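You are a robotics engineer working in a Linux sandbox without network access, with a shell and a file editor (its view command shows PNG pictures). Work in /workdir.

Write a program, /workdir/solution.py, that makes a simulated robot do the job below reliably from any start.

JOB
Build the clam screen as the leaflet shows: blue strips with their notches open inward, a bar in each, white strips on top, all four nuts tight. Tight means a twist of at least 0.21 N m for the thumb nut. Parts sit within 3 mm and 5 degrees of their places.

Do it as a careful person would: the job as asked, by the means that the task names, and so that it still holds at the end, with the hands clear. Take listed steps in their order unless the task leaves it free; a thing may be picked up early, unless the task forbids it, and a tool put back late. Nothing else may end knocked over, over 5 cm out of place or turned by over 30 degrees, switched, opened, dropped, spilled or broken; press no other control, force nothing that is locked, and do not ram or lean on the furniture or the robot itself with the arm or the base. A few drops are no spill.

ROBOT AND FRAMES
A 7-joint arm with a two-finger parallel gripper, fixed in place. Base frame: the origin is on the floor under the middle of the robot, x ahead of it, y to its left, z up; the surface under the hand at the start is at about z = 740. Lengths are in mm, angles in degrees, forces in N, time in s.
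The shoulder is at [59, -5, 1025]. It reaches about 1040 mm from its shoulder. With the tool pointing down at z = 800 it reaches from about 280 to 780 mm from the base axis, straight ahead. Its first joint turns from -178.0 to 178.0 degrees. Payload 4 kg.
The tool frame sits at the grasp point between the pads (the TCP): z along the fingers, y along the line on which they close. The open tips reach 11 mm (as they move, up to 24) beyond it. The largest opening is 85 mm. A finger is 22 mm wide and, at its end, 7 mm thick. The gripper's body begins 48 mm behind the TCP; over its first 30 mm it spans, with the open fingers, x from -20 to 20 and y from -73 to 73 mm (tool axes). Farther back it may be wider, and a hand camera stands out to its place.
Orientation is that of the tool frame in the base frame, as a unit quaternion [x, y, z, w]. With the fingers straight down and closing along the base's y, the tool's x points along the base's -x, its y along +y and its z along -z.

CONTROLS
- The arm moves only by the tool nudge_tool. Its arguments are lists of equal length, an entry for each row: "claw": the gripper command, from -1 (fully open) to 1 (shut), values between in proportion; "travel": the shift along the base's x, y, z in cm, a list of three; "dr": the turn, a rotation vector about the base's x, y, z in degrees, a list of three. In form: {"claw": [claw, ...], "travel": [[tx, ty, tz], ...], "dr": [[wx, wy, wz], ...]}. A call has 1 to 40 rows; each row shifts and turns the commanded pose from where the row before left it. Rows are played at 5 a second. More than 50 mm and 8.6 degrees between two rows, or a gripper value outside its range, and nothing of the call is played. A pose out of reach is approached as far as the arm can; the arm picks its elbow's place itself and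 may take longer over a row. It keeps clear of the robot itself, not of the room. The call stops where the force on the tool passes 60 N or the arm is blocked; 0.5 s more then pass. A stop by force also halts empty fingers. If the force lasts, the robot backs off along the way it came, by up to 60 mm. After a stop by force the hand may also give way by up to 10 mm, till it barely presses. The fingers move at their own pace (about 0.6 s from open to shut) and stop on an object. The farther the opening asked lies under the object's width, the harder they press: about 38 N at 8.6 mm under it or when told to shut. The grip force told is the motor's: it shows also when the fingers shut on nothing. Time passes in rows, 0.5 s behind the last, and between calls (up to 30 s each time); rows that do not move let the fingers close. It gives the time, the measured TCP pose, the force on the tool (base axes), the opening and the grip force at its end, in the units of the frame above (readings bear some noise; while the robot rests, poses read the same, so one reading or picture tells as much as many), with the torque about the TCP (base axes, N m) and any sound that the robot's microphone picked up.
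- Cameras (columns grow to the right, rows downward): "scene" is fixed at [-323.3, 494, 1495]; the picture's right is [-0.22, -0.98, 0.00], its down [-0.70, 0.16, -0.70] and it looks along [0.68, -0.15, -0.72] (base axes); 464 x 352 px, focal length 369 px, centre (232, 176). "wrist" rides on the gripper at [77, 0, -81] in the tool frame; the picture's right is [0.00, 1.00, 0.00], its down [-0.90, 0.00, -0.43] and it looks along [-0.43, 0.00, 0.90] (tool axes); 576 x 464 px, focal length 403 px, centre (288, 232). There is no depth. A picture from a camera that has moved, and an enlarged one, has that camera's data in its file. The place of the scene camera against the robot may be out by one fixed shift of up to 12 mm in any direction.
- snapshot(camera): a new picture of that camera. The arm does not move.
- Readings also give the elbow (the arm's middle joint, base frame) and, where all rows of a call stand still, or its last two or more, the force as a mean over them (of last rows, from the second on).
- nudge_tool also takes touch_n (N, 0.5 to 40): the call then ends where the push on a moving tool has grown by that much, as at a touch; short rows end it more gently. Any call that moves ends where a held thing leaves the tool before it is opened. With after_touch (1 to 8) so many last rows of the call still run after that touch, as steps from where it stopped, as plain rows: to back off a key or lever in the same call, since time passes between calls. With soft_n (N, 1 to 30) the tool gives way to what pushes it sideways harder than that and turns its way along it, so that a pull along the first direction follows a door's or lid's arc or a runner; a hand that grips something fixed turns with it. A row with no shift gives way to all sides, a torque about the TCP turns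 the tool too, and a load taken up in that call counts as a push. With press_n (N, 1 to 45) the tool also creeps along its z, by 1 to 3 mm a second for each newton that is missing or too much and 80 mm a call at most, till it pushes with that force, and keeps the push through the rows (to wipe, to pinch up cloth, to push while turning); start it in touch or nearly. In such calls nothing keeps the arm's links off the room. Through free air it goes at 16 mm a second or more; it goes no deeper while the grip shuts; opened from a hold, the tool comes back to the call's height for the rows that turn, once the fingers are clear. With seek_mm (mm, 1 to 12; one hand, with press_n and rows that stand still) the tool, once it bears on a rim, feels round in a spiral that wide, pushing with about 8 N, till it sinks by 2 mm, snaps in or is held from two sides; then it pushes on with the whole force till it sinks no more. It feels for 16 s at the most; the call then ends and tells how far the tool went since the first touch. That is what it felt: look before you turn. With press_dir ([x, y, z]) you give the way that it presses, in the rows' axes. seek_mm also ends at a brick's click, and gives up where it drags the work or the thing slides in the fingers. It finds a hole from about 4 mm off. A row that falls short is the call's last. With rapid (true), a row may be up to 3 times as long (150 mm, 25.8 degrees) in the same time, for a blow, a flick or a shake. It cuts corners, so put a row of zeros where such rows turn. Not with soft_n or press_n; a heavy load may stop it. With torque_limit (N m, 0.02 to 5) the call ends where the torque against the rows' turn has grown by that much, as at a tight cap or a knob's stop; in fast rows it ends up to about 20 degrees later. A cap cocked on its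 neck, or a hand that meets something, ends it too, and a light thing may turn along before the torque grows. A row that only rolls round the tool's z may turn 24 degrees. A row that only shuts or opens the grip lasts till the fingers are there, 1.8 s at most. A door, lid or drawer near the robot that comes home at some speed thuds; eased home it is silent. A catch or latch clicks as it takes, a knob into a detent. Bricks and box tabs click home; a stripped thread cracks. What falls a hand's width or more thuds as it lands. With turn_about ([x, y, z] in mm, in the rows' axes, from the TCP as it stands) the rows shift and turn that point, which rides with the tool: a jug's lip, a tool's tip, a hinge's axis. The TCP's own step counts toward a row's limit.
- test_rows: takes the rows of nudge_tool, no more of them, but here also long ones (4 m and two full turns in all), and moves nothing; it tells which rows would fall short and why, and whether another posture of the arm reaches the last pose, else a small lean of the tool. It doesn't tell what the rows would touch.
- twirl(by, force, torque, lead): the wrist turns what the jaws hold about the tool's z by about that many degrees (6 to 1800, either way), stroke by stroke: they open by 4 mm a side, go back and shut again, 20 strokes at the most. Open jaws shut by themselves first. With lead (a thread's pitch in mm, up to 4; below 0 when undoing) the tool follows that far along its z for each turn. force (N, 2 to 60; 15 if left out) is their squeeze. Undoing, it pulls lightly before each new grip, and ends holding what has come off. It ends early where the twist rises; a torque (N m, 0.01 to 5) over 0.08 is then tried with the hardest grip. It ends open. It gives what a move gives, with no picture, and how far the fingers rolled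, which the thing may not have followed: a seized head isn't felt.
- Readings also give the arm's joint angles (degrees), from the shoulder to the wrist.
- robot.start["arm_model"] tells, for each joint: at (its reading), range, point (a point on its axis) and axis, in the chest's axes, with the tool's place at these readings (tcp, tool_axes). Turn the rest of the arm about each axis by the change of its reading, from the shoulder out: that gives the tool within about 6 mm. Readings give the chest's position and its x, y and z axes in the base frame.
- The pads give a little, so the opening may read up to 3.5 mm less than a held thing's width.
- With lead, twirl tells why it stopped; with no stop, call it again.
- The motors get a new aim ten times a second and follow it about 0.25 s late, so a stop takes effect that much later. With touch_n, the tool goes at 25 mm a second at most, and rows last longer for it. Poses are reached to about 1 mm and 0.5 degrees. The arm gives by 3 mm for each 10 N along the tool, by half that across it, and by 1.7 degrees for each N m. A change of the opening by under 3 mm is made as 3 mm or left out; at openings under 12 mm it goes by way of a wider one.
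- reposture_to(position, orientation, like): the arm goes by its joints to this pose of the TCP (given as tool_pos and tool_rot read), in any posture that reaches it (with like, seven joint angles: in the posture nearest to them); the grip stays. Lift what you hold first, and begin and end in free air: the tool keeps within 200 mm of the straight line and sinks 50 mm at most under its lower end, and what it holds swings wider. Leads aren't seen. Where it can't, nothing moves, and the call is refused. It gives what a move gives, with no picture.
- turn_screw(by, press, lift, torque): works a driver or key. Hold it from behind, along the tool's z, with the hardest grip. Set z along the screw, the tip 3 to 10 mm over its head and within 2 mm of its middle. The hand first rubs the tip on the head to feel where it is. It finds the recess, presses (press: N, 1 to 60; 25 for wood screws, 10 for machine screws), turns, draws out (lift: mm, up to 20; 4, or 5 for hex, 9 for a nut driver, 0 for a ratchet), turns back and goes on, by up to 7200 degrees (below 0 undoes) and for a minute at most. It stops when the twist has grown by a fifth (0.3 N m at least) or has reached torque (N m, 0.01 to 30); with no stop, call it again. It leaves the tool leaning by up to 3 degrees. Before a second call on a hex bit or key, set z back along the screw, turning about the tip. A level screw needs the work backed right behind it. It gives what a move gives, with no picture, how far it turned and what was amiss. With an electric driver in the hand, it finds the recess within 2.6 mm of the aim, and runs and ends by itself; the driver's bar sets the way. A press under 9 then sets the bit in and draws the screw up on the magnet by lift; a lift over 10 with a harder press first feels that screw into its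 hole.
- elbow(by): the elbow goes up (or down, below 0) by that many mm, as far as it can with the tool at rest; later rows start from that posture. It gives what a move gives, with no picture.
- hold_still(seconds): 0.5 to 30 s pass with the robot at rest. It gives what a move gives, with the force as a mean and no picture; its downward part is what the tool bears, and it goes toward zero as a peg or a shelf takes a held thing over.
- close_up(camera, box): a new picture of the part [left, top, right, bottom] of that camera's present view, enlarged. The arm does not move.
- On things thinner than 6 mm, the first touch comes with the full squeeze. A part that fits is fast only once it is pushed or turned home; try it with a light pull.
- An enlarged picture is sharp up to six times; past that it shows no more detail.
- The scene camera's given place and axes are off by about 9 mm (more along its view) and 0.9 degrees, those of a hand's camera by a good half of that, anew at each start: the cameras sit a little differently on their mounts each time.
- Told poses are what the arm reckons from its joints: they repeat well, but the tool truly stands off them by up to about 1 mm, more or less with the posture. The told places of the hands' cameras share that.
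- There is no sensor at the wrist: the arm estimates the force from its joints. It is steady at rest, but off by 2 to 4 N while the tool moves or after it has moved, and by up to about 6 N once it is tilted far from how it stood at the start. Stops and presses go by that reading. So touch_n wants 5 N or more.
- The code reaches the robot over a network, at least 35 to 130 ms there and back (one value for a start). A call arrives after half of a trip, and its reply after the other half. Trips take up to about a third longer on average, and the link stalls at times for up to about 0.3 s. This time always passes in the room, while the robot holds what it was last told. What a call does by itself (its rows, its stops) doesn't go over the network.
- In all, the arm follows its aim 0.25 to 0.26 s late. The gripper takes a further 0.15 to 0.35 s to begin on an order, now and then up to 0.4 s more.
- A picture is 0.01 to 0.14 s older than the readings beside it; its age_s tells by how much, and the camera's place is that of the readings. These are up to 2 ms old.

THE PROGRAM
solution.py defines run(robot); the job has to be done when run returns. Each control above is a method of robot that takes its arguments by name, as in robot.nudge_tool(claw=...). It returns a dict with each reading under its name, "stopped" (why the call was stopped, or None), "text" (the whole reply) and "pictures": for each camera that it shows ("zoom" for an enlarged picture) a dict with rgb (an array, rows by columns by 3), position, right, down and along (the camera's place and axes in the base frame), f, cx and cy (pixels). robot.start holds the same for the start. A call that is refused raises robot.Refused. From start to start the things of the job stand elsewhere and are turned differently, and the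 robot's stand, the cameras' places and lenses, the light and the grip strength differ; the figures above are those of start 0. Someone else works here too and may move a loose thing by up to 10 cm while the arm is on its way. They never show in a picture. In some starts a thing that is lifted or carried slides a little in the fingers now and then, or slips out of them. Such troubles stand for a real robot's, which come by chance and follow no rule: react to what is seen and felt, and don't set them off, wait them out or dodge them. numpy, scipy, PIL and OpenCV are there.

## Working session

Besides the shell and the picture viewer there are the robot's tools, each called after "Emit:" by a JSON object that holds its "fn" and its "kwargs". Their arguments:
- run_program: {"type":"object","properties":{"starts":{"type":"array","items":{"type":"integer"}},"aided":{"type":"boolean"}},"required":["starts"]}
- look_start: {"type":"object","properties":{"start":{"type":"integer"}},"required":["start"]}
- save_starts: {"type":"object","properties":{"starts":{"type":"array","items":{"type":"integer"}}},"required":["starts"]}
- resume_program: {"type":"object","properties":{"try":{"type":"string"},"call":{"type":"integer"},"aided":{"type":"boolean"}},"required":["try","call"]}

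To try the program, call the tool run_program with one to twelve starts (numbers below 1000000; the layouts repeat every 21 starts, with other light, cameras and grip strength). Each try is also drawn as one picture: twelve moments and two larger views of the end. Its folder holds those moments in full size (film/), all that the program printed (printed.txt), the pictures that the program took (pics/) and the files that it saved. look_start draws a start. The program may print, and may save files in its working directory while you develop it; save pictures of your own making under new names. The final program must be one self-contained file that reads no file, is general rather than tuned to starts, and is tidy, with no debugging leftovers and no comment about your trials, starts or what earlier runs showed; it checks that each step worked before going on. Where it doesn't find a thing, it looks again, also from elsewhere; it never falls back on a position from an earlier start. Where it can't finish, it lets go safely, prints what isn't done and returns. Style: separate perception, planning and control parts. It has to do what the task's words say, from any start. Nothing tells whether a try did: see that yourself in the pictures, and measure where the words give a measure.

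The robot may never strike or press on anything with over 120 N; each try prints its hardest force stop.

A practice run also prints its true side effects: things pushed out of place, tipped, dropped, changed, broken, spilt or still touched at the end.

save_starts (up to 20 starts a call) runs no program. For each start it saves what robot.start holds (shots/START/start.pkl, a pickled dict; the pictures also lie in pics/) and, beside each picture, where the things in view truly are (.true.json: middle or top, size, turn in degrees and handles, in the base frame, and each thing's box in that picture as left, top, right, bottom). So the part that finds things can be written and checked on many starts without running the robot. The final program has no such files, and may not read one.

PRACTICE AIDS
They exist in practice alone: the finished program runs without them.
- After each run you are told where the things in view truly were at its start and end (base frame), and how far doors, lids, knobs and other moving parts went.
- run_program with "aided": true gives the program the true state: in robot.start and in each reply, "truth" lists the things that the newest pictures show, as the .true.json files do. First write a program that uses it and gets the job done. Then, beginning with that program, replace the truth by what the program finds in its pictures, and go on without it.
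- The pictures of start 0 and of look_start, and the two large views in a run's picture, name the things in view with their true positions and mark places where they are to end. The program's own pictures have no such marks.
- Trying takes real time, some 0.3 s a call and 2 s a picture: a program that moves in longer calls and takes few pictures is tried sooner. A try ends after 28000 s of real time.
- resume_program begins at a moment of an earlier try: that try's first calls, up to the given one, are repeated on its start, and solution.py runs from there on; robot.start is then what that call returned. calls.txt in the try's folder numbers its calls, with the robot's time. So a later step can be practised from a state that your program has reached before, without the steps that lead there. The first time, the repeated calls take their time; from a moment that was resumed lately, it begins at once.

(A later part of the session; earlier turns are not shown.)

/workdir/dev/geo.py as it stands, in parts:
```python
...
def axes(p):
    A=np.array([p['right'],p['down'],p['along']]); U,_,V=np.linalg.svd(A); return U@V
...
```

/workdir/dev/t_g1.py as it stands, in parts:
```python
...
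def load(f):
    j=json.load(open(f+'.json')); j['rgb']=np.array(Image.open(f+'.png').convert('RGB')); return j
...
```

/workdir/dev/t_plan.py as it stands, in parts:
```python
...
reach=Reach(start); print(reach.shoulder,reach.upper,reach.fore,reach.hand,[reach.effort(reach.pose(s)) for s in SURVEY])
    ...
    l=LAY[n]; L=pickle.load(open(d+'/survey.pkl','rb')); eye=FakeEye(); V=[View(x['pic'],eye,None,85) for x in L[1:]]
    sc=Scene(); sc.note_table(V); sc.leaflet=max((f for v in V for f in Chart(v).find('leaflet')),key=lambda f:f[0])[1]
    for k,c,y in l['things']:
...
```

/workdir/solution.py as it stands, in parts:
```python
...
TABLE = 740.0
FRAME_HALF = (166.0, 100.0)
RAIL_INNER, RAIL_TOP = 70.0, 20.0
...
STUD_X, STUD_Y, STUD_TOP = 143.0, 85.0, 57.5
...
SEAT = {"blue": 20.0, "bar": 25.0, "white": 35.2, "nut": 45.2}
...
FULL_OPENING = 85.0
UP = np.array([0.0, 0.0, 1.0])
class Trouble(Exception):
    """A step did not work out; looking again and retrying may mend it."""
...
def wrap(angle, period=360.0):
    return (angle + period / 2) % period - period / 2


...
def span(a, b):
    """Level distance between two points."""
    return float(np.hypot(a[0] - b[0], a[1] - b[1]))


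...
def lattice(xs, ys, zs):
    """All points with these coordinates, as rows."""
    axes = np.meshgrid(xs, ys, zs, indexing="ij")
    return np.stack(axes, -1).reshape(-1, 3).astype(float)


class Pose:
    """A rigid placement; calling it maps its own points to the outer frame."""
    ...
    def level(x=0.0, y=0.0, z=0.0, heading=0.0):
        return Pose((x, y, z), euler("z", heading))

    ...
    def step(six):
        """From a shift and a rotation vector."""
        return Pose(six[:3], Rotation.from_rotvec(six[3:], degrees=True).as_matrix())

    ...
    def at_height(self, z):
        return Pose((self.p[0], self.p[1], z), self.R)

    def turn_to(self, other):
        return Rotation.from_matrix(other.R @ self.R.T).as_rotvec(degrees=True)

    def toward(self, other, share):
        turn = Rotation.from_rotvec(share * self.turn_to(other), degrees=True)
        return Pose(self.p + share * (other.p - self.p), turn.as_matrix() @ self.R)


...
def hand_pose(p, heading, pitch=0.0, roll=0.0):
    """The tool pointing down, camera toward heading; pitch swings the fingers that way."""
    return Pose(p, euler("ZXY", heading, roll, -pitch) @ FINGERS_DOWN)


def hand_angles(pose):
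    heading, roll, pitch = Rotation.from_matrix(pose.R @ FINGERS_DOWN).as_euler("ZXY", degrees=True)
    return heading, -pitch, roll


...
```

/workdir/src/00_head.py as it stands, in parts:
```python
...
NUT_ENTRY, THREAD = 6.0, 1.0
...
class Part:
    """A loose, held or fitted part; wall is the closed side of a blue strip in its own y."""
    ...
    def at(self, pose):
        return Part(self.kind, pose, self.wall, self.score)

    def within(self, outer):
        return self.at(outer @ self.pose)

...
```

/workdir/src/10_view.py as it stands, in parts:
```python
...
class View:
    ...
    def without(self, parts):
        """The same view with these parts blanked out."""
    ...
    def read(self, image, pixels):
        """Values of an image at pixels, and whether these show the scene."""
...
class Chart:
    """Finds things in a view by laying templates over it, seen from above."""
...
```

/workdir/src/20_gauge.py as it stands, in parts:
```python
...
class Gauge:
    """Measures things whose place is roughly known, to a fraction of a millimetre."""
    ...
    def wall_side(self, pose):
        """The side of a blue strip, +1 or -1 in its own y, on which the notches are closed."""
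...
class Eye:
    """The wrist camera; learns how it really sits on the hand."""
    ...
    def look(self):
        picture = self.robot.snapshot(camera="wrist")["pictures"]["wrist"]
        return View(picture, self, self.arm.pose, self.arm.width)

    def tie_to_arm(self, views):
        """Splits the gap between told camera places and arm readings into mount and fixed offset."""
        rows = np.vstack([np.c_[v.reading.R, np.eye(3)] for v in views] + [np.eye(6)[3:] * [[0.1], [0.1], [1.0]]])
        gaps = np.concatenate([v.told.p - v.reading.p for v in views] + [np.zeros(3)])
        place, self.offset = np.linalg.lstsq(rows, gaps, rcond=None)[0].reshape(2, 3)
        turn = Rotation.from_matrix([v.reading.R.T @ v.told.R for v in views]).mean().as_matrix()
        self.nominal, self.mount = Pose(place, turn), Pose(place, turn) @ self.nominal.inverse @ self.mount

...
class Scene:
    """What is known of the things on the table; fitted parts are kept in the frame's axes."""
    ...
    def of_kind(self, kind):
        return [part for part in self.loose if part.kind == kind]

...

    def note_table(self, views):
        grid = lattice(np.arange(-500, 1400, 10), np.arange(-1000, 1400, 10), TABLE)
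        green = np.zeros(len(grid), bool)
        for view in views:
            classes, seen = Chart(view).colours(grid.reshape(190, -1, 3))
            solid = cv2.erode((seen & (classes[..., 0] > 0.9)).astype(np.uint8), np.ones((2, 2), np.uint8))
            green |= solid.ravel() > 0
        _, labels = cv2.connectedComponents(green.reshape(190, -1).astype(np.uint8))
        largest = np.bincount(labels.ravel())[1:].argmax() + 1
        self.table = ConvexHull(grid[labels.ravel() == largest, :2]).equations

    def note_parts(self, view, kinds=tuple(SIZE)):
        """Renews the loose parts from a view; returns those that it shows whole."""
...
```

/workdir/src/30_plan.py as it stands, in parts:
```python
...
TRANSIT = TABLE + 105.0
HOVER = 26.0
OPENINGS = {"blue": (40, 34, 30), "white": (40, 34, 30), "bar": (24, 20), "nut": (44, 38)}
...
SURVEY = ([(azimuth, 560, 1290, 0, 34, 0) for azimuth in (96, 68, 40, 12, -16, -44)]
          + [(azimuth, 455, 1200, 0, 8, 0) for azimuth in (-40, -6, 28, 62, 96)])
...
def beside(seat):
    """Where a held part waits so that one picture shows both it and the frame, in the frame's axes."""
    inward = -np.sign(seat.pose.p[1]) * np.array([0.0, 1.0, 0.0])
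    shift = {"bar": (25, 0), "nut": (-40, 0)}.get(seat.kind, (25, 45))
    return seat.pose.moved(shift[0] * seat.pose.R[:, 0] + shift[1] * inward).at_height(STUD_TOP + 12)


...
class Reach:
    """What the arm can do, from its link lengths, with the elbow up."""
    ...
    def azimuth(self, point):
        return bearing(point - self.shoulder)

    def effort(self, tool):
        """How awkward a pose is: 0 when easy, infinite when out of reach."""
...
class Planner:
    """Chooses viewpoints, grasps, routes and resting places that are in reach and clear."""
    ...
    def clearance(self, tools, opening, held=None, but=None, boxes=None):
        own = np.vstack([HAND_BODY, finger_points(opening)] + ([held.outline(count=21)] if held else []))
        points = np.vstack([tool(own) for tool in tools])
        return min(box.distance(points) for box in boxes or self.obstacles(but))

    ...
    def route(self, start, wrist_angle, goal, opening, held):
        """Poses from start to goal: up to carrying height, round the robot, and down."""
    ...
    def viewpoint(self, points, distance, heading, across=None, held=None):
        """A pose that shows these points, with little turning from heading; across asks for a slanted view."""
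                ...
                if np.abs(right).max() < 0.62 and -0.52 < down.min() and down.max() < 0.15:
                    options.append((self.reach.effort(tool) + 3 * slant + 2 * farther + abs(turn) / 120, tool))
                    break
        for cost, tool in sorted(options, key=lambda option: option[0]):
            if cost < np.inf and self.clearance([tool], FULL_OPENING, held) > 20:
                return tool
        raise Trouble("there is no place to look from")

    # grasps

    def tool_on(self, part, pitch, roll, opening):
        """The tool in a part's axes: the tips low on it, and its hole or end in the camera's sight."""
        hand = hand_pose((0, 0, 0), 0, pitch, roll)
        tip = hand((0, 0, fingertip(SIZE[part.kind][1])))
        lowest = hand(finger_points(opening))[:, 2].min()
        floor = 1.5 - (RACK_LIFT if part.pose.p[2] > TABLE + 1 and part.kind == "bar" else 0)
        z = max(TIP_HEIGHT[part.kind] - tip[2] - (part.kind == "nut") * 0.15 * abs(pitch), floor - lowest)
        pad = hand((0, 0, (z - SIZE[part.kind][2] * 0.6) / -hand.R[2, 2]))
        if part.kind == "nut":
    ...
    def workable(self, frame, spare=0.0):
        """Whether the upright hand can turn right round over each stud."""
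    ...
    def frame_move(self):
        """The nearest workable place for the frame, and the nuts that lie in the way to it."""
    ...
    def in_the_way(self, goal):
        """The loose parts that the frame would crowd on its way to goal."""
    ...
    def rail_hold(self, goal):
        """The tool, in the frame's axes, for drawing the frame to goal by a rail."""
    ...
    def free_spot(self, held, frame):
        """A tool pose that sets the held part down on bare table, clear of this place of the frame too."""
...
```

```bash
cd /workdir && cat > src/40_arm.py <<'EOF'
# ------------------------------------------------------------------- control

class Slip(Trouble):
    """The held part has left the fingers."""


class Arm:
    """Plays poses on the robot; every move starts from the measured pose."""

    TOUCH = 8.0

    def __init__(self, robot):
        self.robot = robot
        self.claw = -1.0
        self._read(robot.start)

    def _read(self, reply):
        self.pose = Pose(reply["tool_pos"], Rotation.from_quat(reply["tool_rot"]).as_matrix())
        self.width, self.joints = reply["width"], reply["joint angles"]
        self.force = np.array(reply["wrist_force"])
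        return reply

    def _play(self, poses, **options):
        """Runs through the poses, a row each; returns why it was stopped, if it was."""
        path, holding = [self.pose] + list(poses), self.claw == 1 and self.width > 5
        for k in range(0, len(poses), 40):
            steps = list(zip(path[k:k + 40], path[k + 1:k + 41]))
            stopped = self._read(self.robot.nudge_tool(
                claw=[self.claw] * len(steps),
                travel=[((b.p - a.p) / 10).tolist() for a, b in steps],
                dr=[a.turn_to(b).tolist() for a, b in steps], **options))["stopped"]
            if holding and (self.width < 5 or "left" in (stopped or "")):
                raise Slip("the part slipped out of the fingers")
            if stopped:
                return stopped
        return None

    def _line(self, start, goal, pace):
        count = max(np.linalg.norm(goal.p - start.p) / pace, np.linalg.norm(start.turn_to(goal)) / 7.5, 1)
        return [start.toward(goal, share) for share in np.linspace(0, 1, int(np.ceil(count)) + 1)[1:]]

    def follow(self, poses):
        """Moves through free air and comes to rest."""
        stopped = self._play(poses + poses[-1:] * 2)
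        if stopped:
            raise Trouble(f"the arm was stopped: {stopped}")
        if np.linalg.norm(self.pose.p - poses[-1].p) > 12:
            raise Trouble("the arm fell short of its goal")

    def move(self, goal, pace=40.0):
        self.follow(self._line(self.pose, goal, pace))

    def rise(self, height, pace=25.0):
        self.move(self.pose.moved(height * UP), pace)

    def settle(self, goal, mark=(0, 0, 0), tolerance=0.35):
        """Brings the tool, and this point in its axes, exactly to goal; always from above, for the joints' friction."""
        for _ in range(5):
            above = goal.moved(10 * UP)
            self.follow(self._line(self.pose, above, 40) + self._line(above, goal, 5))
            if span(self.pose(mark), goal(mark)) < tolerance and np.abs(self.pose.turn_to(goal)).max() < 0.16:
                return

    def feel(self, shift, pace=4.0, force=TOUCH):
        """Moves gently by shift; returns whether a touch ended the move."""
        return bool(self._play(self._line(self.pose, self.pose.moved(shift), pace), touch_n=force))

    def lower_to(self, height, pace=4.0, force=TOUCH):
        return self.feel((height - self.pose.p[2]) * UP, pace, force)

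    def seek(self, radius):
        """Presses down and feels round for a hole."""
        self._play([self.pose] * 4, press_n=9, seek_mm=radius, press_dir=[0, 0, -1])

    def open(self, opening):
        if self.claw == 1 or abs(self.width - opening) > 1.5:
            self.claw = 1 - 2 * opening / FULL_OPENING
            self._play([self.pose])

    def shut(self):
        self.claw = 1
        self._read(self.robot.nudge_tool(claw=[1], travel=[[0, 0, 0]], dr=[[0, 0, 0]]))
        return self.width

    def lift_elbow(self):
        if abs(self.joints[2]) > 30:
            self._read(self.robot.elbow(by=150))

    def twirl(self, torque):
        """Screws the gripped nut on for some strokes; returns the turn and whether the torque was reached."""
        reply = self._read(self.robot.twirl(by=1800, lead=THREAD, torque=torque))
        self.claw = 1 - 2 * self.width / FULL_OPENING
        return abs(reply["fingers rolled"]), "torque asked for" in (reply["stopped"] or "")


EOF
cat > src/50_build.py <<'EOF'
# ------------------------------------------------------------------- the job

GRIP_WIDTH = {"blue": 22.0, "white": 22.0, "bar": 10.0, "nut": 26.5}
NUT_TORQUE = 0.4


class Builder:
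    """Carries out the leaflet's steps and checks each of them."""

    def __init__(self, robot):
        self.arm = Arm(robot)
        self.eye = Eye(robot, self.arm)
        self.scene = Scene()
        self.reach = Reach(robot.start)
        self.planner = Planner(self.scene, self.eye, self.reach)
        self.todo = seats()
        self.held = None

    def build(self):
        self.get_bearings()
        self.bring_frame_in_reach()
        while self.todo:
            self.fit(self.todo[0])
            self.todo.pop(0)

    def retry(self, step, *arguments, times=5):
        for left in reversed(range(times)):
            try:
                return step(*arguments)
            except Trouble as trouble:
                if not left:
                    raise
                self.recover(trouble)

    def recover(self, trouble):
        if isinstance(trouble, Slip) and self.held:
            where = self.arm.pose @ self.held.pose
            self.scene.loose.append(Part(self.held.kind, Pose.level(*where.p[:2], TABLE, where.heading), 0, 0.0))
            self.held = None
        if self.arm.pose.p[2] < TRANSIT - 3:
            if not self.held and self.arm.claw == 1:
                self.arm.open(self.arm.width + 12)
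            self.arm.rise(TRANSIT - self.arm.pose.p[2])

    # looking

    def travel(self, goal):
        self.arm.follow(self.planner.route(self.arm.pose, self.arm.joints[6], goal, self.arm.width, self.held))
        if self.arm.pose.p[2] > TRANSIT + 40:
            self.arm.lift_elbow()

    def look_from(self, tool):
        self.travel(tool)
        if not self.held:
            self.arm.open(FULL_OPENING)
        return self.eye.look()

    def look_at(self, points, distance, across=None):
        return self.look_from(self.planner.viewpoint(points, distance, self.arm.pose.heading, across, self.held))

    def survey(self, shift=0.0):
        return [self.look_from(self.reach.pose(np.add(stance, (-shift, -shift, 0, 0, 0, 0)))) for stance in SURVEY]

    def get_bearings(self):
        """Finds everything, and learns from the frame how the camera sits on the hand."""
        views = []
        for shift in (0, 14, 7):
            views += self.survey(shift)
            self.eye.tie_to_arm(views)
            if self.scene.note_fixtures(views):
                break
        else:
            raise Trouble("can't find the frame and the leaflet")
        self.retry(self.calibrate)
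        frame = self.scene.frame
        self.scene.note_fixtures(views)
        self.scene.frame = frame
        for view in views:
            self.scene.note_parts(view)

    def calibrate(self):
        views = [self.find_frame()]
        for tool in self.planner.calibration_poses(self.arm.pose.heading):
            views.append(self.look_from(tool))
            self.scene.frame = self.eye.calibrate(views, self.scene.frame, (14, 8, 4, 2, 1) if len(views) < 4 else (4, 2, 1))
        self.eye.tie_to_arm(views)

    def find_frame(self):
        """Looks at the whole frame, following it if it has been moved."""
        for distance in (330, 420, 480):
            outline = self.scene.frame(lattice((-FRAME_HALF[0], FRAME_HALF[0]), (-FRAME_HALF[1], FRAME_HALF[1]), RAIL_TOP))
            view = self.look_at(outline, distance)
            seen = view.without([self.held.within(view.tool)] if self.held else [])
            for _, pose in Chart(seen).find("frame")[:1]:
                turn = wrap(pose.heading - self.scene.frame.heading, 180)
                moved = span(pose.p, self.scene.frame.p)
                self.scene.frame = Pose.level(*pose.p[:2], TABLE, self.scene.frame.heading + turn)
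                if moved < 30:
                    self.scene.frame = Gauge(seen).frame(self.scene.frame, self.scene.covers, 4.0)
                    return view
        raise Trouble("can't find the frame")

    # the frame

    def bring_frame_in_reach(self):
        for _ in range(8):
            if self.planner.workable(self.scene.frame):
                return
            self.retry(self.clear_or_draw)
        raise Trouble("can't bring the frame within reach")

    def clear_or_draw(self):
        """Takes one nut out of the frame's way or, if none is, draws the frame nearer."""
        goal, blocking = self.planner.frame_move()
        if self.held or blocking:
            if not self.held:
                self.pick(blocking[0].kind, None, blocking[0])
            return self.set_down(goal)
        self.scene.note_parts(self.find_frame())
        if self.planner.in_the_way(goal):
            return
        hold = self.planner.rail_hold(goal)
        tool = self.scene.frame @ hold
        self.arm.open(46)
        self.travel(tool.moved(40 * UP))
        if self.arm.lower_to(tool.p[2]) or abs(self.arm.shut() - (FRAME_HALF[1] - RAIL_INNER)) > 4:
            raise Trouble("missed the frame's rail")
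        self.arm.move(goal @ hold, pace=8)
        self.scene.frame = goal
        self.arm.open(46)
        self.arm.rise(40)
        self.find_frame()

    # taking parts

    def find(self, kind, seat, wanted):
        """Looks at loose parts of this kind until one is seen whole; returns those in sight."""
        for attempt in range(10):
            known = [wanted] if wanted and not attempt else self.scene.of_kind(kind)
            if not known or attempt in (4, 7):
                for view in self.survey(5.0 * (attempt % 3)):
                    self.scene.note_parts(view)
                continue
            part = self.planner.easiest(known, seat)
            seen = self.scene.note_parts(view := self.look_at(part.outline(12), 300))
            seen = [other for other in seen if other.kind == kind and not (wanted and span(other.pose.p, wanted.pose.p) > 25)]
            if kind == "blue":
                for other in seen:
                    other.wall = Gauge(view).wall_side(other.pose)
            if seen:
                return seen
            if wanted:
                raise Trouble(f"the {kind} is no longer there")
        raise Trouble(f"can't find a loose {kind}")

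    def pick(self, kind, seat, wanted=None):
        source, grasp = self.planner.grasp(self.find(kind, seat, wanted), seat)
        part, arm = grasp.part, self.arm
        self.travel((part.pose @ grasp.pick).at_height(TRANSIT))
        arm.open(grasp.opening)
        for _ in range(3):
            guess = part.pose @ grasp.pick
            arm.move(guess.moved(HOVER * UP))
            measured = Gauge(self.eye.look()).part(part, held=False)
            part = part.at(Pose.level(*measured.p[:2], part.pose.p[2], measured.heading))
            tool = part.pose @ grasp.pick
            if span(tool.p, guess.p) < 4 and abs(wrap(tool.heading - guess.heading)) < 2:
                break
        arm.settle(tool.moved(18 * UP), tolerance=0.7)
        if arm.lower_to(tool.p[2], pace=6) and arm.pose.p[2] > tool.p[2] + 2.5:
            raise Trouble(f"the fingers met something beside the {kind}")
        rest = arm.pose.p[2] - tool.p[2]
        if not -3.5 < arm.shut() - GRIP_WIDTH[kind] < 2.5:
            raise Trouble(f"missed the {kind}")
        self.scene.loose.remove(source)
        self.held, self.seat = part.at(grasp.hold.moved(rest * UP).inverse), grasp.seat
        self.opening = grasp.opening
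        arm.rise(30, pace=10)

    def gauge_held(self, view):
        measured = Gauge(view).part(self.held.within(view.tool), held=True)
        self.held = self.held.at(view.tool.inverse @ measured)

    def let_go(self, opening):
        self.arm.open(opening)
        self.held = None

    def set_down(self, frame):
        tool = self.planner.free_spot(self.held, frame)
        self.travel(tool.moved(HOVER * UP))
        self.arm.lower_to(tool.p[2] - 2, pace=3)
        self.scene.loose.append(self.held.at(tool @ self.held.pose))
        self.let_go(OPENINGS[self.held.kind][-1])
        self.arm.rise(30)

    # fitting parts

    def fit(self, seat):
        self.retry(self.fetch_and_seat, seat, times=8)
        self.scene.fitted.append(seat)

    def fetch_and_seat(self, seat):
        if not self.held:
            self.pick(seat.kind, seat)
        self.line_up()
        {"blue": self.seat_strip, "white": self.seat_strip, "bar": self.seat_bar, "nut": self.seat_nut}[seat.kind]()

    def tool_for(self, place):
        """The tool's pose that puts the held part at this place in the frame's axes."""
        return self.scene.frame @ place @ self.held.pose.inverse

    def line_up(self):
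        """Measures the held part and the frame in one picture."""
        self.travel(self.tool_for(beside(self.seat)))
        view = self.eye.look()
        self.gauge_held(view)
        try:
            self.scene.frame = Gauge(view).frame(self.scene.frame, self.scene.covers + [self.held.within(view.tool)])
        except Trouble:
            self.find_frame()
            raise

    def hover(self, height):
        """Holds the part exactly over its seat, with its underside this far above the table."""
        mark = self.held.pose((STUD_X if self.held.kind in ("blue", "white") else 0, 0, 0))
        self.arm.settle(self.tool_for(self.seat.pose.at_height(height)), mark)

    def lower_held(self, height, pace=4.0):
        """Lowers the part's underside toward this height; returns how high it ends."""
        above = self.arm.pose.p[2] - (self.arm.pose @ self.held.pose).p[2] + TABLE
        self.arm.lower_to(above + height, pace)
        return self.arm.pose.p[2] - above

    def seat_strip(self):
        seat, holes = self.seat, lattice((-STUD_X, STUD_X), 0, 0)
        self.hover(STUD_TOP + 4)
        self.lower_held(STUD_TOP - 7, pace=2)
        self.gauge_held(view := self.eye.look())
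        if self.held.within(view.tool).pose(holes)[:, 2].max() > TABLE + STUD_TOP - 3:
            raise Trouble("the strip didn't pass over both studs")
        if self.lower_held(SEAT[seat.kind] - 1.5) > SEAT[seat.kind] + 12:
            raise Trouble("the strip binds on the studs")
        if seat.kind == "blue":
            self.arm.feel(self.scene.frame.R[:, 1] * np.sign(seat.pose.p[1]) * 1.2, pace=0.6)
        self.let_go(36)
        self.arm.rise(45)
        self.inspect(seat)

    def seat_bar(self):
        self.hover(SEAT["bar"] + 14)
        if self.lower_held(SEAT["bar"] - 3, pace=3) > SEAT["bar"] + 3:
            raise Trouble("the bar didn't drop into its notches")
        self.let_go(22)
        self.arm.rise(30)
        self.inspect(self.seat)

    def seat_nut(self):
        self.hover(STUD_TOP + 4)
        entered = STUD_TOP - NUT_ENTRY + 2.5
        if self.lower_held(STUD_TOP - NUT_ENTRY - 3, pace=2) > entered:
            self.arm.seek(3)
            if (self.arm.pose @ self.held.pose).p[2] - TABLE > entered:
                raise Trouble("the nut didn't find the stud")
        self.let_go(44)
        self.arm.rise(HOVER)
        self.tighten(self.seat)

    def tighten(self, seat):
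        nut = seat.within(self.scene.frame)
        nut = nut.at(Pose.level(*nut.pose.p, self.arm.pose.heading))
        grip = self.planner.tool_on(nut, 0, 0, 44)
        self.arm.move((nut.pose @ grip).moved(HOVER * UP))
        tool = Gauge(self.eye.look()).part(nut, held=False) @ grip
        self.arm.settle(tool.moved(16 * UP))
        if self.arm.lower_to(tool.p[2]):
            raise Trouble("the fingers met something beside the nut")
        turned = 0
        for _ in range(8):
            turn, tight = self.arm.twirl(NUT_TORQUE)
            turned += turn
            if tight:
                break
        self.arm.rise(HOVER + 6)

    def inspect(self, seat):
        """Looks at a fitted part from the side, where a wrong height shows as a wrong place."""
        part = seat.within(self.scene.frame)
        view = self.look_at(part.outline(12), 240, across=part.pose.R[:, 1])
        self.scene.frame = Gauge(view).frame(self.scene.frame, self.scene.covers + [part])

    def withdraw(self):
        if self.held:
            self.set_down(self.scene.frame)
        self.travel(self.reach.pose((self.reach.azimuth(self.arm.pose.p), 470, TABLE + 330, 0, 0, 0)))


def run(robot):
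    builder = Builder(robot)
    try:
        builder.build()
    except (Trouble, robot.Refused) as trouble:
        missing = ", ".join(seat.kind for seat in builder.todo)
        print(f"Not finished: {trouble}. Still to fit: {missing}.")
    try:
        builder.withdraw()
    except (Trouble, robot.Refused) as trouble:
        print(f"Could not withdraw the hand: {trouble}.")
EOF
python3 - <<'EOF'
g=open('/workdir/src/20_gauge.py').read()
g=g.replace('''    def note_table(self, views):
''','''    def note_fixtures(self, views):
        """Finds the frame, the leaflet and the table's edge; returns whether all were seen."""
        found = [[item for view in views for item in Chart(view).find(kind)] for kind in ("frame", "leaflet")]
        if all(found):
            self.frame, self.leaflet = (max(items, key=lambda item: item[0])[1] for items in found)
            self._note_table(views)
        return all(found)

    def _note_table(self, views):
''')
open('/workdir/src/20_gauge.py','w').write(g)
p=open('/workdir/src/30_plan.py').read()
p=p.replace('''    # grasps

''','''    def calibration_poses(self):
        """Poses that show the frame's nearest corners from close by, with the hand turned different ways."""
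        corners = self.scene.frame(lattice((-STUD_X + 20, STUD_X - 20), (-STUD_Y + 15, STUD_Y - 15), RAIL_TOP))
        corner = min(corners, key=lambda point: abs(span(point, self.reach.shoulder) - 470))
        poses = []
        for twist, distance, pitch in ((0, 220, 15), (-100, 190, 10), (-100, 135, 0), (100, 135, 0), (100, 190, 10)):
            hand = hand_pose((0, 0, 0), self.reach.azimuth(corner) + twist, pitch)
            camera = hand @ self.eye.mount
            tool = hand.moved(corner - distance * camera.R @ (0, -0.15, 0.99) - camera.p)
            tool = tool.at_height(max(tool.p[2], TRANSIT))
            if self.reach.effort(tool) < np.inf and self.clearance([tool], FULL_OPENING) > 15:
                poses.append(tool)
        return poses

    # grasps

    def easiest(self, parts, seat):
        try:
            return self.grasp(parts, seat)[0]
        except Trouble:
            return min(parts, key=lambda part: abs(span(part.pose.p, self.reach.shoulder) - 500))

''')
open('/workdir/src/30_plan.py','w').write(p)
b=open('/workdir/src/50_build.py').read().replace("calibration_poses(self.arm.pose.heading)","calibration_poses()")
open('/workdir/src/50_build.py','w').write(b)
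EOF
sed -i 's/sc.note_table/sc._note_table/' dev/t_plan.py
cat > dev/tail.py <<'EOF'


# ---- dev logging
import pickle as _pk, time as _tm, traceback as _tb
np.set_printoptions(suppress=True, linewidth=200, precision=2)
_LOG = open("log.txt", "w", buffering=1); _S = dict(t=0.0, calls=0, pic=0, depth=0, b=None); _REC = []
def _say(*a): print(f"{_S['t']:7.1f} c{_S['calls']:<4}" + " " * _S["depth"], *a, file=_LOG)
def _fmt(x):
    if isinstance(x, Pose): return str(np.r_[x.p, Rotation.from_matrix(x.R).as_euler("ZYX", degrees=True)])
    if isinstance(x, Part): return f"{x.kind}{_fmt(x.pose)}w{x.wall}"
    if isinstance(x, View): return f"pic{x.index}"
    if isinstance(x, (list, tuple)): return "[" + ",".join(map(_fmt, x[:4])) + "]"
    if isinstance(x, Grasp): return f"pick{x.pick.p}{np.array(hand_angles(x.pick))} o{x.opening}"
    if isinstance(x, float): return f"{x:.2f}"
    if isinstance(x, np.ndarray) and x.size > 6: return "pts"
    return str(x)[:100]
class _Robot:
    def __init__(s, r): s._r = r; s.start = r.start; s.Refused = r.Refused
    def __getattr__(s, name):
        def call(**k):
            _S["calls"] += 1
            try: o = getattr(s._r, name)(**k)
            except s._r.Refused as e: _say("REFUSED", name, e); raise
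            _S["t"] = o.get("time", _S["t"])
            if o.get("truth"): _S["truth"] = o["truth"]
            extra = {x: o[x] for x in o if x not in ("stopped", "text", "time", "tool_pos", "tool_rot", "wrist_force", "wrist_torque", "width", "grasp_force", "joint angles", "elbow", "chest position", "chest axes", "pictures", "truth", "mean force") and not x.startswith("joints allow")}
            if name != "snapshot":
                opts = {x: k[x] for x in k if x not in ("claw", "travel", "dr")}
                odd = [l for l in o["text"].split("\n") if ":" not in l[:45] or l.startswith(("sound", "heard"))]
                _say(".", name[:5], len(k.get("claw", "")), opts or "", o["tool_pos"], "F", o["wrist_force"], "w", o["width"], "q", [round(q) for q in o["joint angles"]], (o["stopped"] or "")[:110], extra or "", [l[:200] for l in odd if l != o["stopped"]] or "")
            return o
        return call
def _wrap(cls, name, quiet=False):
    f = getattr(cls, name)
    def g(self, *a, **k):
        if not quiet: _say(">", name, *map(_fmt, a))
        if cls is Builder and name in ("fit", "bring_frame_in_reach", "seat_strip", "seat_bar", "seat_nut", "tighten", "withdraw"): _checkpoint(name)
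        if cls is Gauge: _REC.append((name, self.view.index, _pk.dumps((a, k))))
        _S["depth"] += 1
        try: r = f(self, *a, **k)
        except Trouble as e:
            _S["depth"] -= 1
            if not getattr(e, "told", 0): _say("!! TROUBLE", name, f"pic{_S['pic']}", e); e.told = 1
            raise
        _S["depth"] -= 1
        if quiet: _say("=", name, f"pic{_S['pic']}", _fmt(r))
        if name == "gauge_held": g_ = self.held.pose.inverse; _say("  grip", g_.p, np.array(hand_angles(g_)))
        if cls is Eye and name == "calibrate": _say("  mount", _fmt(self.nominal.inverse @ self.mount))
        if name in ("get_bearings",): _say("  leaflet", _fmt(self.scene.leaflet), [(p.kind, round(p.score, 2)) for p in self.scene.loose]); _say("  nuts", [p.pose.p for p in self.scene.of_kind("nut")])
        return r
    setattr(cls, name, g)
_VIEWS = {}; _CHECK = []
def _checkpoint(name):
    b = _S["b"]
    _CHECK.append((name, _S["calls"], _pk.dumps(dict(b={k: v for k, v in b.__dict__.items() if k not in ("arm", "eye", "scene", "reach", "planner")}, scene=b.scene.__dict__, eye={k: v for k, v in b.eye.__dict__.items() if k not in ("robot", "arm")}, claw=b.arm.claw, reach=b.reach.__dict__))))
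_look = Eye.look
def _look2(self):
    v = _look(self); _S["pic"] += 1; v.index = _S["pic"]
    _VIEWS[v.index] = dict(call=_S["calls"], width=self.arm.width, reading=(v.reading.p, v.reading.R), eye=[(self.nominal.p, self.nominal.R), (self.mount.p, self.mount.R), self.offset], table=self.table_colour, truth=_S.pop("truth", None))
    return v
Eye.look = _look2
for _n, _f in list(vars(Builder).items()):
    if callable(_f) and _n not in ("__init__", "retry", "travel", "look_from", "look_at", "tool_for", "build", "let_go"): _wrap(Builder, _n, _n in ("gauge_held", "lower_held"))
for _n, _f in list(vars(Gauge).items()):
    if callable(_f) and _n[0] != "_": _wrap(Gauge, _n, True)
_wrap(Eye, "calibrate", True); _wrap(Planner, "grasp", True); _wrap(Planner, "frame_move", True)
_init = Builder.__init__
def _init2(self, robot):
    if _RESUME: robot.start = dict(robot.start, **_RESUME["start"])
    _init(self, robot); _S["b"] = self
    if _RESUME:
        import base64, io
        class U(_pk.Unpickler):
            def find_class(s, m, n): return globals()[n] if n in ("Pose", "Part", "Grasp") else super().find_class(m, n)
        st = U(io.BytesIO(base64.b64decode(_RESUME["state"]))).load()
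        self.__dict__.update(st["b"]); self.scene.__dict__.update(st["scene"]); self.eye.__dict__.update(st["eye"]); self.arm.claw = st["claw"]; self.reach.__dict__.update(st["reach"])
        self.get_bearings = lambda: None; _S["calls"] = _RESUME["call"]
Builder.__init__ = _init2
_run = run
def run(robot):
    import sys, types
    m = sys.modules.setdefault(Pose.__module__, types.ModuleType(Pose.__module__))
    for c in (Pose, Part, Grasp): setattr(m, c.__name__, c)
    try: _run(_Robot(robot))
    except Exception: _say(_tb.format_exc()); raise
    finally:
        _say("cpu", _tm.process_time()); _pk.dump(dict(views=_VIEWS, rec=_REC, check=_CHECK), open("log.pkl", "wb"))
        print("troubles:", sum("!! TROUBLE" in l for l in open("log.txt")))
_RESUME = None
EOF
cat > mk.sh <<'EOF'
#!/bin/bash
# mk.sh [final | extra files...]
cd /workdir
if [ "$1" = final ]; then cat src/*.py > solution.py; else cat src/*.py dev/tail.py "$@" > solution.py; fi
python3 -m py_compile solution.py && wc -l solution.py
EOF
chmod +x mk.sh; cat > /tmp/x1.py <<'EOF'
_seats=seats
def seats(): s=_seats(); return s[:3]
EOF
./mk.sh /tmp/x1.py
```

```text
1578 solution.py
```

Emit:
{"fn": "run_program", "kwargs": {"starts": [6,0]}}

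```text
start 6: the program ran to its end; ended at 380 s after 198 calls; force stops 0; side effects: none; picture: runs/011_start6/film.png
truly, at the start (base frame, mm): screen frame middle [613.0, 460.0, 769.0], turned -60.0 degrees; steel bar middle [198.0, 666.0, 750.0], turned -28.0 degrees; steel bar middle [223.0, 650.0, 750.0], turned -28.0 degrees; steel bar middle [251.0, 637.0, 750.0], turned -28.0 degrees; steel bar middle [279.0, 626.0, 750.0], turned -28.0 degrees; steel bar middle [306.0, 613.0, 750.0], turned -28.0 degrees; steel bar middle [331.0, 597.0, 750.0], turned -28.0 degrees; steel bar middle [356.0, 581.0, 750.0], turned -28.0 degrees; steel bar middle [384.0, 568.0, 750.0], turned -28.0 degrees; notched strip middle [727.0, 266.0, 748.0], turned 46.0 degrees; clamp strip middle [874.0, 230.0, 745.0], turned 45.0 degrees; notched strip middle [837.0, 259.0, 748.0], turned -135.0 degrees; clamp strip middle [899.0, 156.0, 745.0], turned 41.0 degrees; thumb nut middle [482.0, 321.0, 748.0], turned -93.0 degrees; thumb nut middle [558.0, 264.0, 748.0], turned -56.0 degrees; thumb nut middle [556.0, 184.0, 748.0], turned 130.0 degrees
truly, at the end (base frame, mm): screen frame middle [526.0, 359.0, 769.0], turned -46.0 degrees; steel bar middle [198.0, 666.0, 750.0], turned -28.0 degrees; steel bar middle [223.0, 650.0, 750.0], turned -28.0 degrees; steel bar middle [251.0, 637.0, 750.0], turned -28.0 degrees; steel bar middle [279.0, 626.0, 750.0], turned -28.0 degrees; steel bar middle [306.0, 613.0, 750.0], turned -28.0 degrees; steel bar middle [331.0, 597.0, 750.0], turned -28.0 degrees; steel bar middle [356.0, 581.0, 750.0], turned -28.0 degrees; steel bar middle [384.0, 568.0, 750.0], turned -28.0 degrees; notched strip middle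 [464.0, 299.0, 768.0], turned 134.0 degrees; clamp strip middle [874.0, 230.0, 745.0], turned 45.0 degrees; notched strip middle [587.0, 418.0, 768.0], turned -46.0 degrees; clamp strip middle [899.0, 156.0, 745.0], turned 41.0 degrees; thumb nut middle [121.0, 687.0, 748.0], turned -38.0 degrees; thumb nut middle [696.0, 78.0, 748.0], turned -34.0 degrees; thumb nut middle [750.0, 12.0, 748.0], turned 147.0 degrees
Not finished: the arm fell short of its goal. Still to fit: bar.
troubles: 9

start 0: the program ran to its end; ended at 49 s after 36 calls; force stops 0; side effects: none; picture: runs/011_start0/film.png
truly, at the start (base frame, mm): screen frame middle [434.0, 371.0, 769.0], turned -48.0 degrees; steel bar middle [112.0, 705.0, 750.0], turned -34.0 degrees; steel bar middle [135.0, 685.0, 750.0], turned -34.0 degrees; steel bar middle [161.0, 669.0, 750.0], turned -34.0 degrees; steel bar middle [187.0, 656.0, 750.0], turned -34.0 degrees; steel bar middle [213.0, 639.0, 750.0], turned -34.0 degrees; steel bar middle [236.0, 620.0, 750.0], turned -34.0 degrees; steel bar middle [259.0, 601.0, 750.0], turned -34.0 degrees; steel bar middle [285.0, 585.0, 750.0], turned -34.0 degrees; notched strip middle [618.0, 240.0, 748.0], turned 43.0 degrees; clamp strip middle [831.0, 216.0, 745.0], turned -130.0 degrees; notched strip middle [660.0, 154.0, 748.0], turned 51.0 degrees; clamp strip middle [760.0, -23.0, 745.0], turned 24.0 degrees; thumb nut middle [297.0, 253.0, 748.0], turned -73.0 degrees; thumb nut middle [352.0, 211.0, 748.0], turned 87.0 degrees; thumb nut middle [147.0, 496.0, 748.0], turned -32.0 degrees
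truly, at the end (base frame, mm): screen frame middle [434.0, 371.0, 769.0], turned -48.0 degrees; steel bar middle [112.0, 705.0, 750.0], turned -34.0 degrees; steel bar middle [135.0, 685.0, 750.0], turned -34.0 degrees; steel bar middle [161.0, 669.0, 750.0], turned -34.0 degrees; steel bar middle [187.0, 656.0, 750.0], turned -34.0 degrees; steel bar middle [213.0, 639.0, 750.0], turned -34.0 degrees; steel bar middle [236.0, 620.0, 750.0], turned -34.0 degrees; steel bar middle [259.0, 601.0, 750.0], turned -34.0 degrees; steel bar middle [285.0, 585.0, 750.0], turned -34.0 degrees; notched strip middle [618.0, 240.0, 748.0], turned 43.0 degrees; clamp strip middle [831.0, 216.0, 745.0], turned -130.0 degrees; notched strip middle [660.0, 154.0, 748.0], turned 51.0 degrees; clamp strip middle [760.0, -23.0, 745.0], turned 24.0 degrees; thumb nut middle [297.0, 253.0, 748.0], turned -73.0 degrees; thumb nut middle [352.0, 211.0, 748.0], turned 87.0 degrees; thumb nut middle [147.0, 496.0, 748.0], turned -32.0 degrees
Not finished: the frame is not where it was. Still to fit: blue, blue, bar.
troubles: 5
```

```bash
cd /workdir; cut -c1-200 runs/011_start0/log.txt | head -90
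```

```text
    0.0 c0    > get_bearings
    0.0 c0     > survey 0
    5.7 c1      . nudge 22  [1.7, 556.9, 1290.5] F [-1.2, 1.1, 1.2] w 85.2 q [68, 17, -46, 55, 19, 78, -10]   
    6.5 c2      . elbow 0 {'by': 150} [1.8, 556.8, 1290.6] F [-1.1, 1.2, 1.2] w 85.2 q [68, 17, -46, 55, 19, 78, -10]  {'out of reach, approached as far as the arm can': 'row 1'} ['out of reach, appro
    9.0 c4      . nudge 9  [269.8, 519.0, 1290.6] F [-1.4, 0.9, 1.1] w 85.2 q [45, 16, -35, 56, 14, 78, -8]   
    9.9 c5      . elbow 0 {'by': 150} [269.6, 519.1, 1290.5] F [-1.3, 0.9, 1.1] w 85.2 q [45, 16, -35, 56, 14, 78, -8]  {'out of reach, approached as far as the arm can': 'row 1'} ['out of reach, appr
   12.3 c7      . nudge 9  [489.6, 360.3, 1289.8] F [-0.4, 1.0, -0.3] w 85.2 q [24, 14, -24, 56, 10, 77, -6]   
   14.8 c9      . nudge 9  [607.7, 115.9, 1289.7] F [-0.7, 0.4, 0.7] w 85.2 q [3, 14, -13, 56, 5, 78, -2]   
   17.2 c11     . nudge 9  [598.1, -154.1, 1289.3] F [0.5, 0.5, 0.2] w 85.2 q [-19, 13, -4, 57, 1, 77, -1]   
   19.7 c13     . nudge 9  [463.0, -389.0, 1289.9] F [0.1, 2.0, 1.0] w 85.2 q [-38, 13, 8, 57, -3, 77, 2]   
   21.5 c15     . nudge 6  [408.9, -291.8, 1200.2] F [0.4, 2.7, 0.1] w 85.2 q [-36, 15, 7, 62, -2, 96, 2]   
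   24.0 c17     . nudge 9  [512.3, -47.6, 1200.2] F [-2.1, 2.8, -1.0] w 85.2 q [-11, 15, -7, 62, 2, 96, -1]   
   26.4 c19     . nudge 9  [461.9, 213.5, 1200.4] F [-1.2, 2.6, -0.6] w 85.2 q [13, 16, -23, 61, 7, 96, -5]   
   28.9 c21     . nudge 9  [273.8, 401.3, 1199.3] F [-0.4, 1.5, 1.8] w 85.2 q [40, 18, -35, 61, 12, 96, -8]   
   30.8 c22     . elbow 0 {'by': 150} [273.7, 401.3, 1199.6] F [-1.2, 3.0, 0.2] w 85.2 q [58, 15, -6, 62, 2, 96, -1]  {'out of reach, approached as far as the arm can': 'row 1'} ['out of reach, approa
   33.2 c24     . nudge 9  [13.2, 452.6, 1199.8] F [-0.3, 2.2, -1.5] w 85.2 q [84, 16, -18, 61, 6, 96, -4]   
   33.2 c25    > calibrate
   33.2 c25     > find_frame
   41.3 c26      . nudge 13  [379.3, 362.0, 1057.3] F [-0.1, 1.8, 1.5] w 85.2 q [54, 14, 5, 91, 3, 61, -15]   
   41.3 c27      !! TROUBLE frame pic12 the frame is not where it was
   41.3 c27    > recover the frame is not where it was
   41.3 c27    > calibrate
   41.3 c27     > find_frame
   42.9 c28      . nudge 4  [378.0, 357.2, 1139.5] F [-0.1, 1.9, -0.5] w 85.2 q [54, 12, 4, 78, 3, 76, -14]   
   42.9 c29      !! TROUBLE frame pic13 the frame is not where it was
   42.9 c29    > recover the frame is not where it was
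   42.9 c29    > calibrate
   42.9 c29     > find_frame
   44.6 c30      . nudge 4  [380.6, 356.2, 1056.9] F [-0.1, 2.3, 0.3] w 85.2 q [53, 13, 4, 91, 3, 61, -15]   
   44.6 c31      !! TROUBLE frame pic14 the frame is not where it was
   44.6 c31    > recover the frame is not where it was
   44.6 c31    > calibrate
   44.6 c31     > find_frame
   46.0 c32      . nudge 3  [379.1, 358.8, 1056.9] F [0.3, 2.2, 0.0] w 85.2 q [54, 13, 4, 91, 3, 61, -16]   
   46.0 c33      !! TROUBLE frame pic15 the frame is not where it was
   46.0 c33    > recover the frame is not where it was
   46.0 c33    > calibrate
   46.0 c33     > find_frame
   47.4 c34      . nudge 3  [380.0, 356.7, 1057.1] F [0.5, 2.5, 0.3] w 85.2 q [53, 13, 4, 91, 3, 61, -15]   
   47.4 c35      !! TROUBLE frame pic16 the frame is not where it was
   47.4 c35   > withdraw
   49.3 c36    . nudge 5  [374.4, 349.6, 1069.6] F [-1.4, 1.7, 0.8] w 85.2 q [49, 22, 1, 75, -1, 83, 1]   
   49.3 c36   cpu 6.514977809
```

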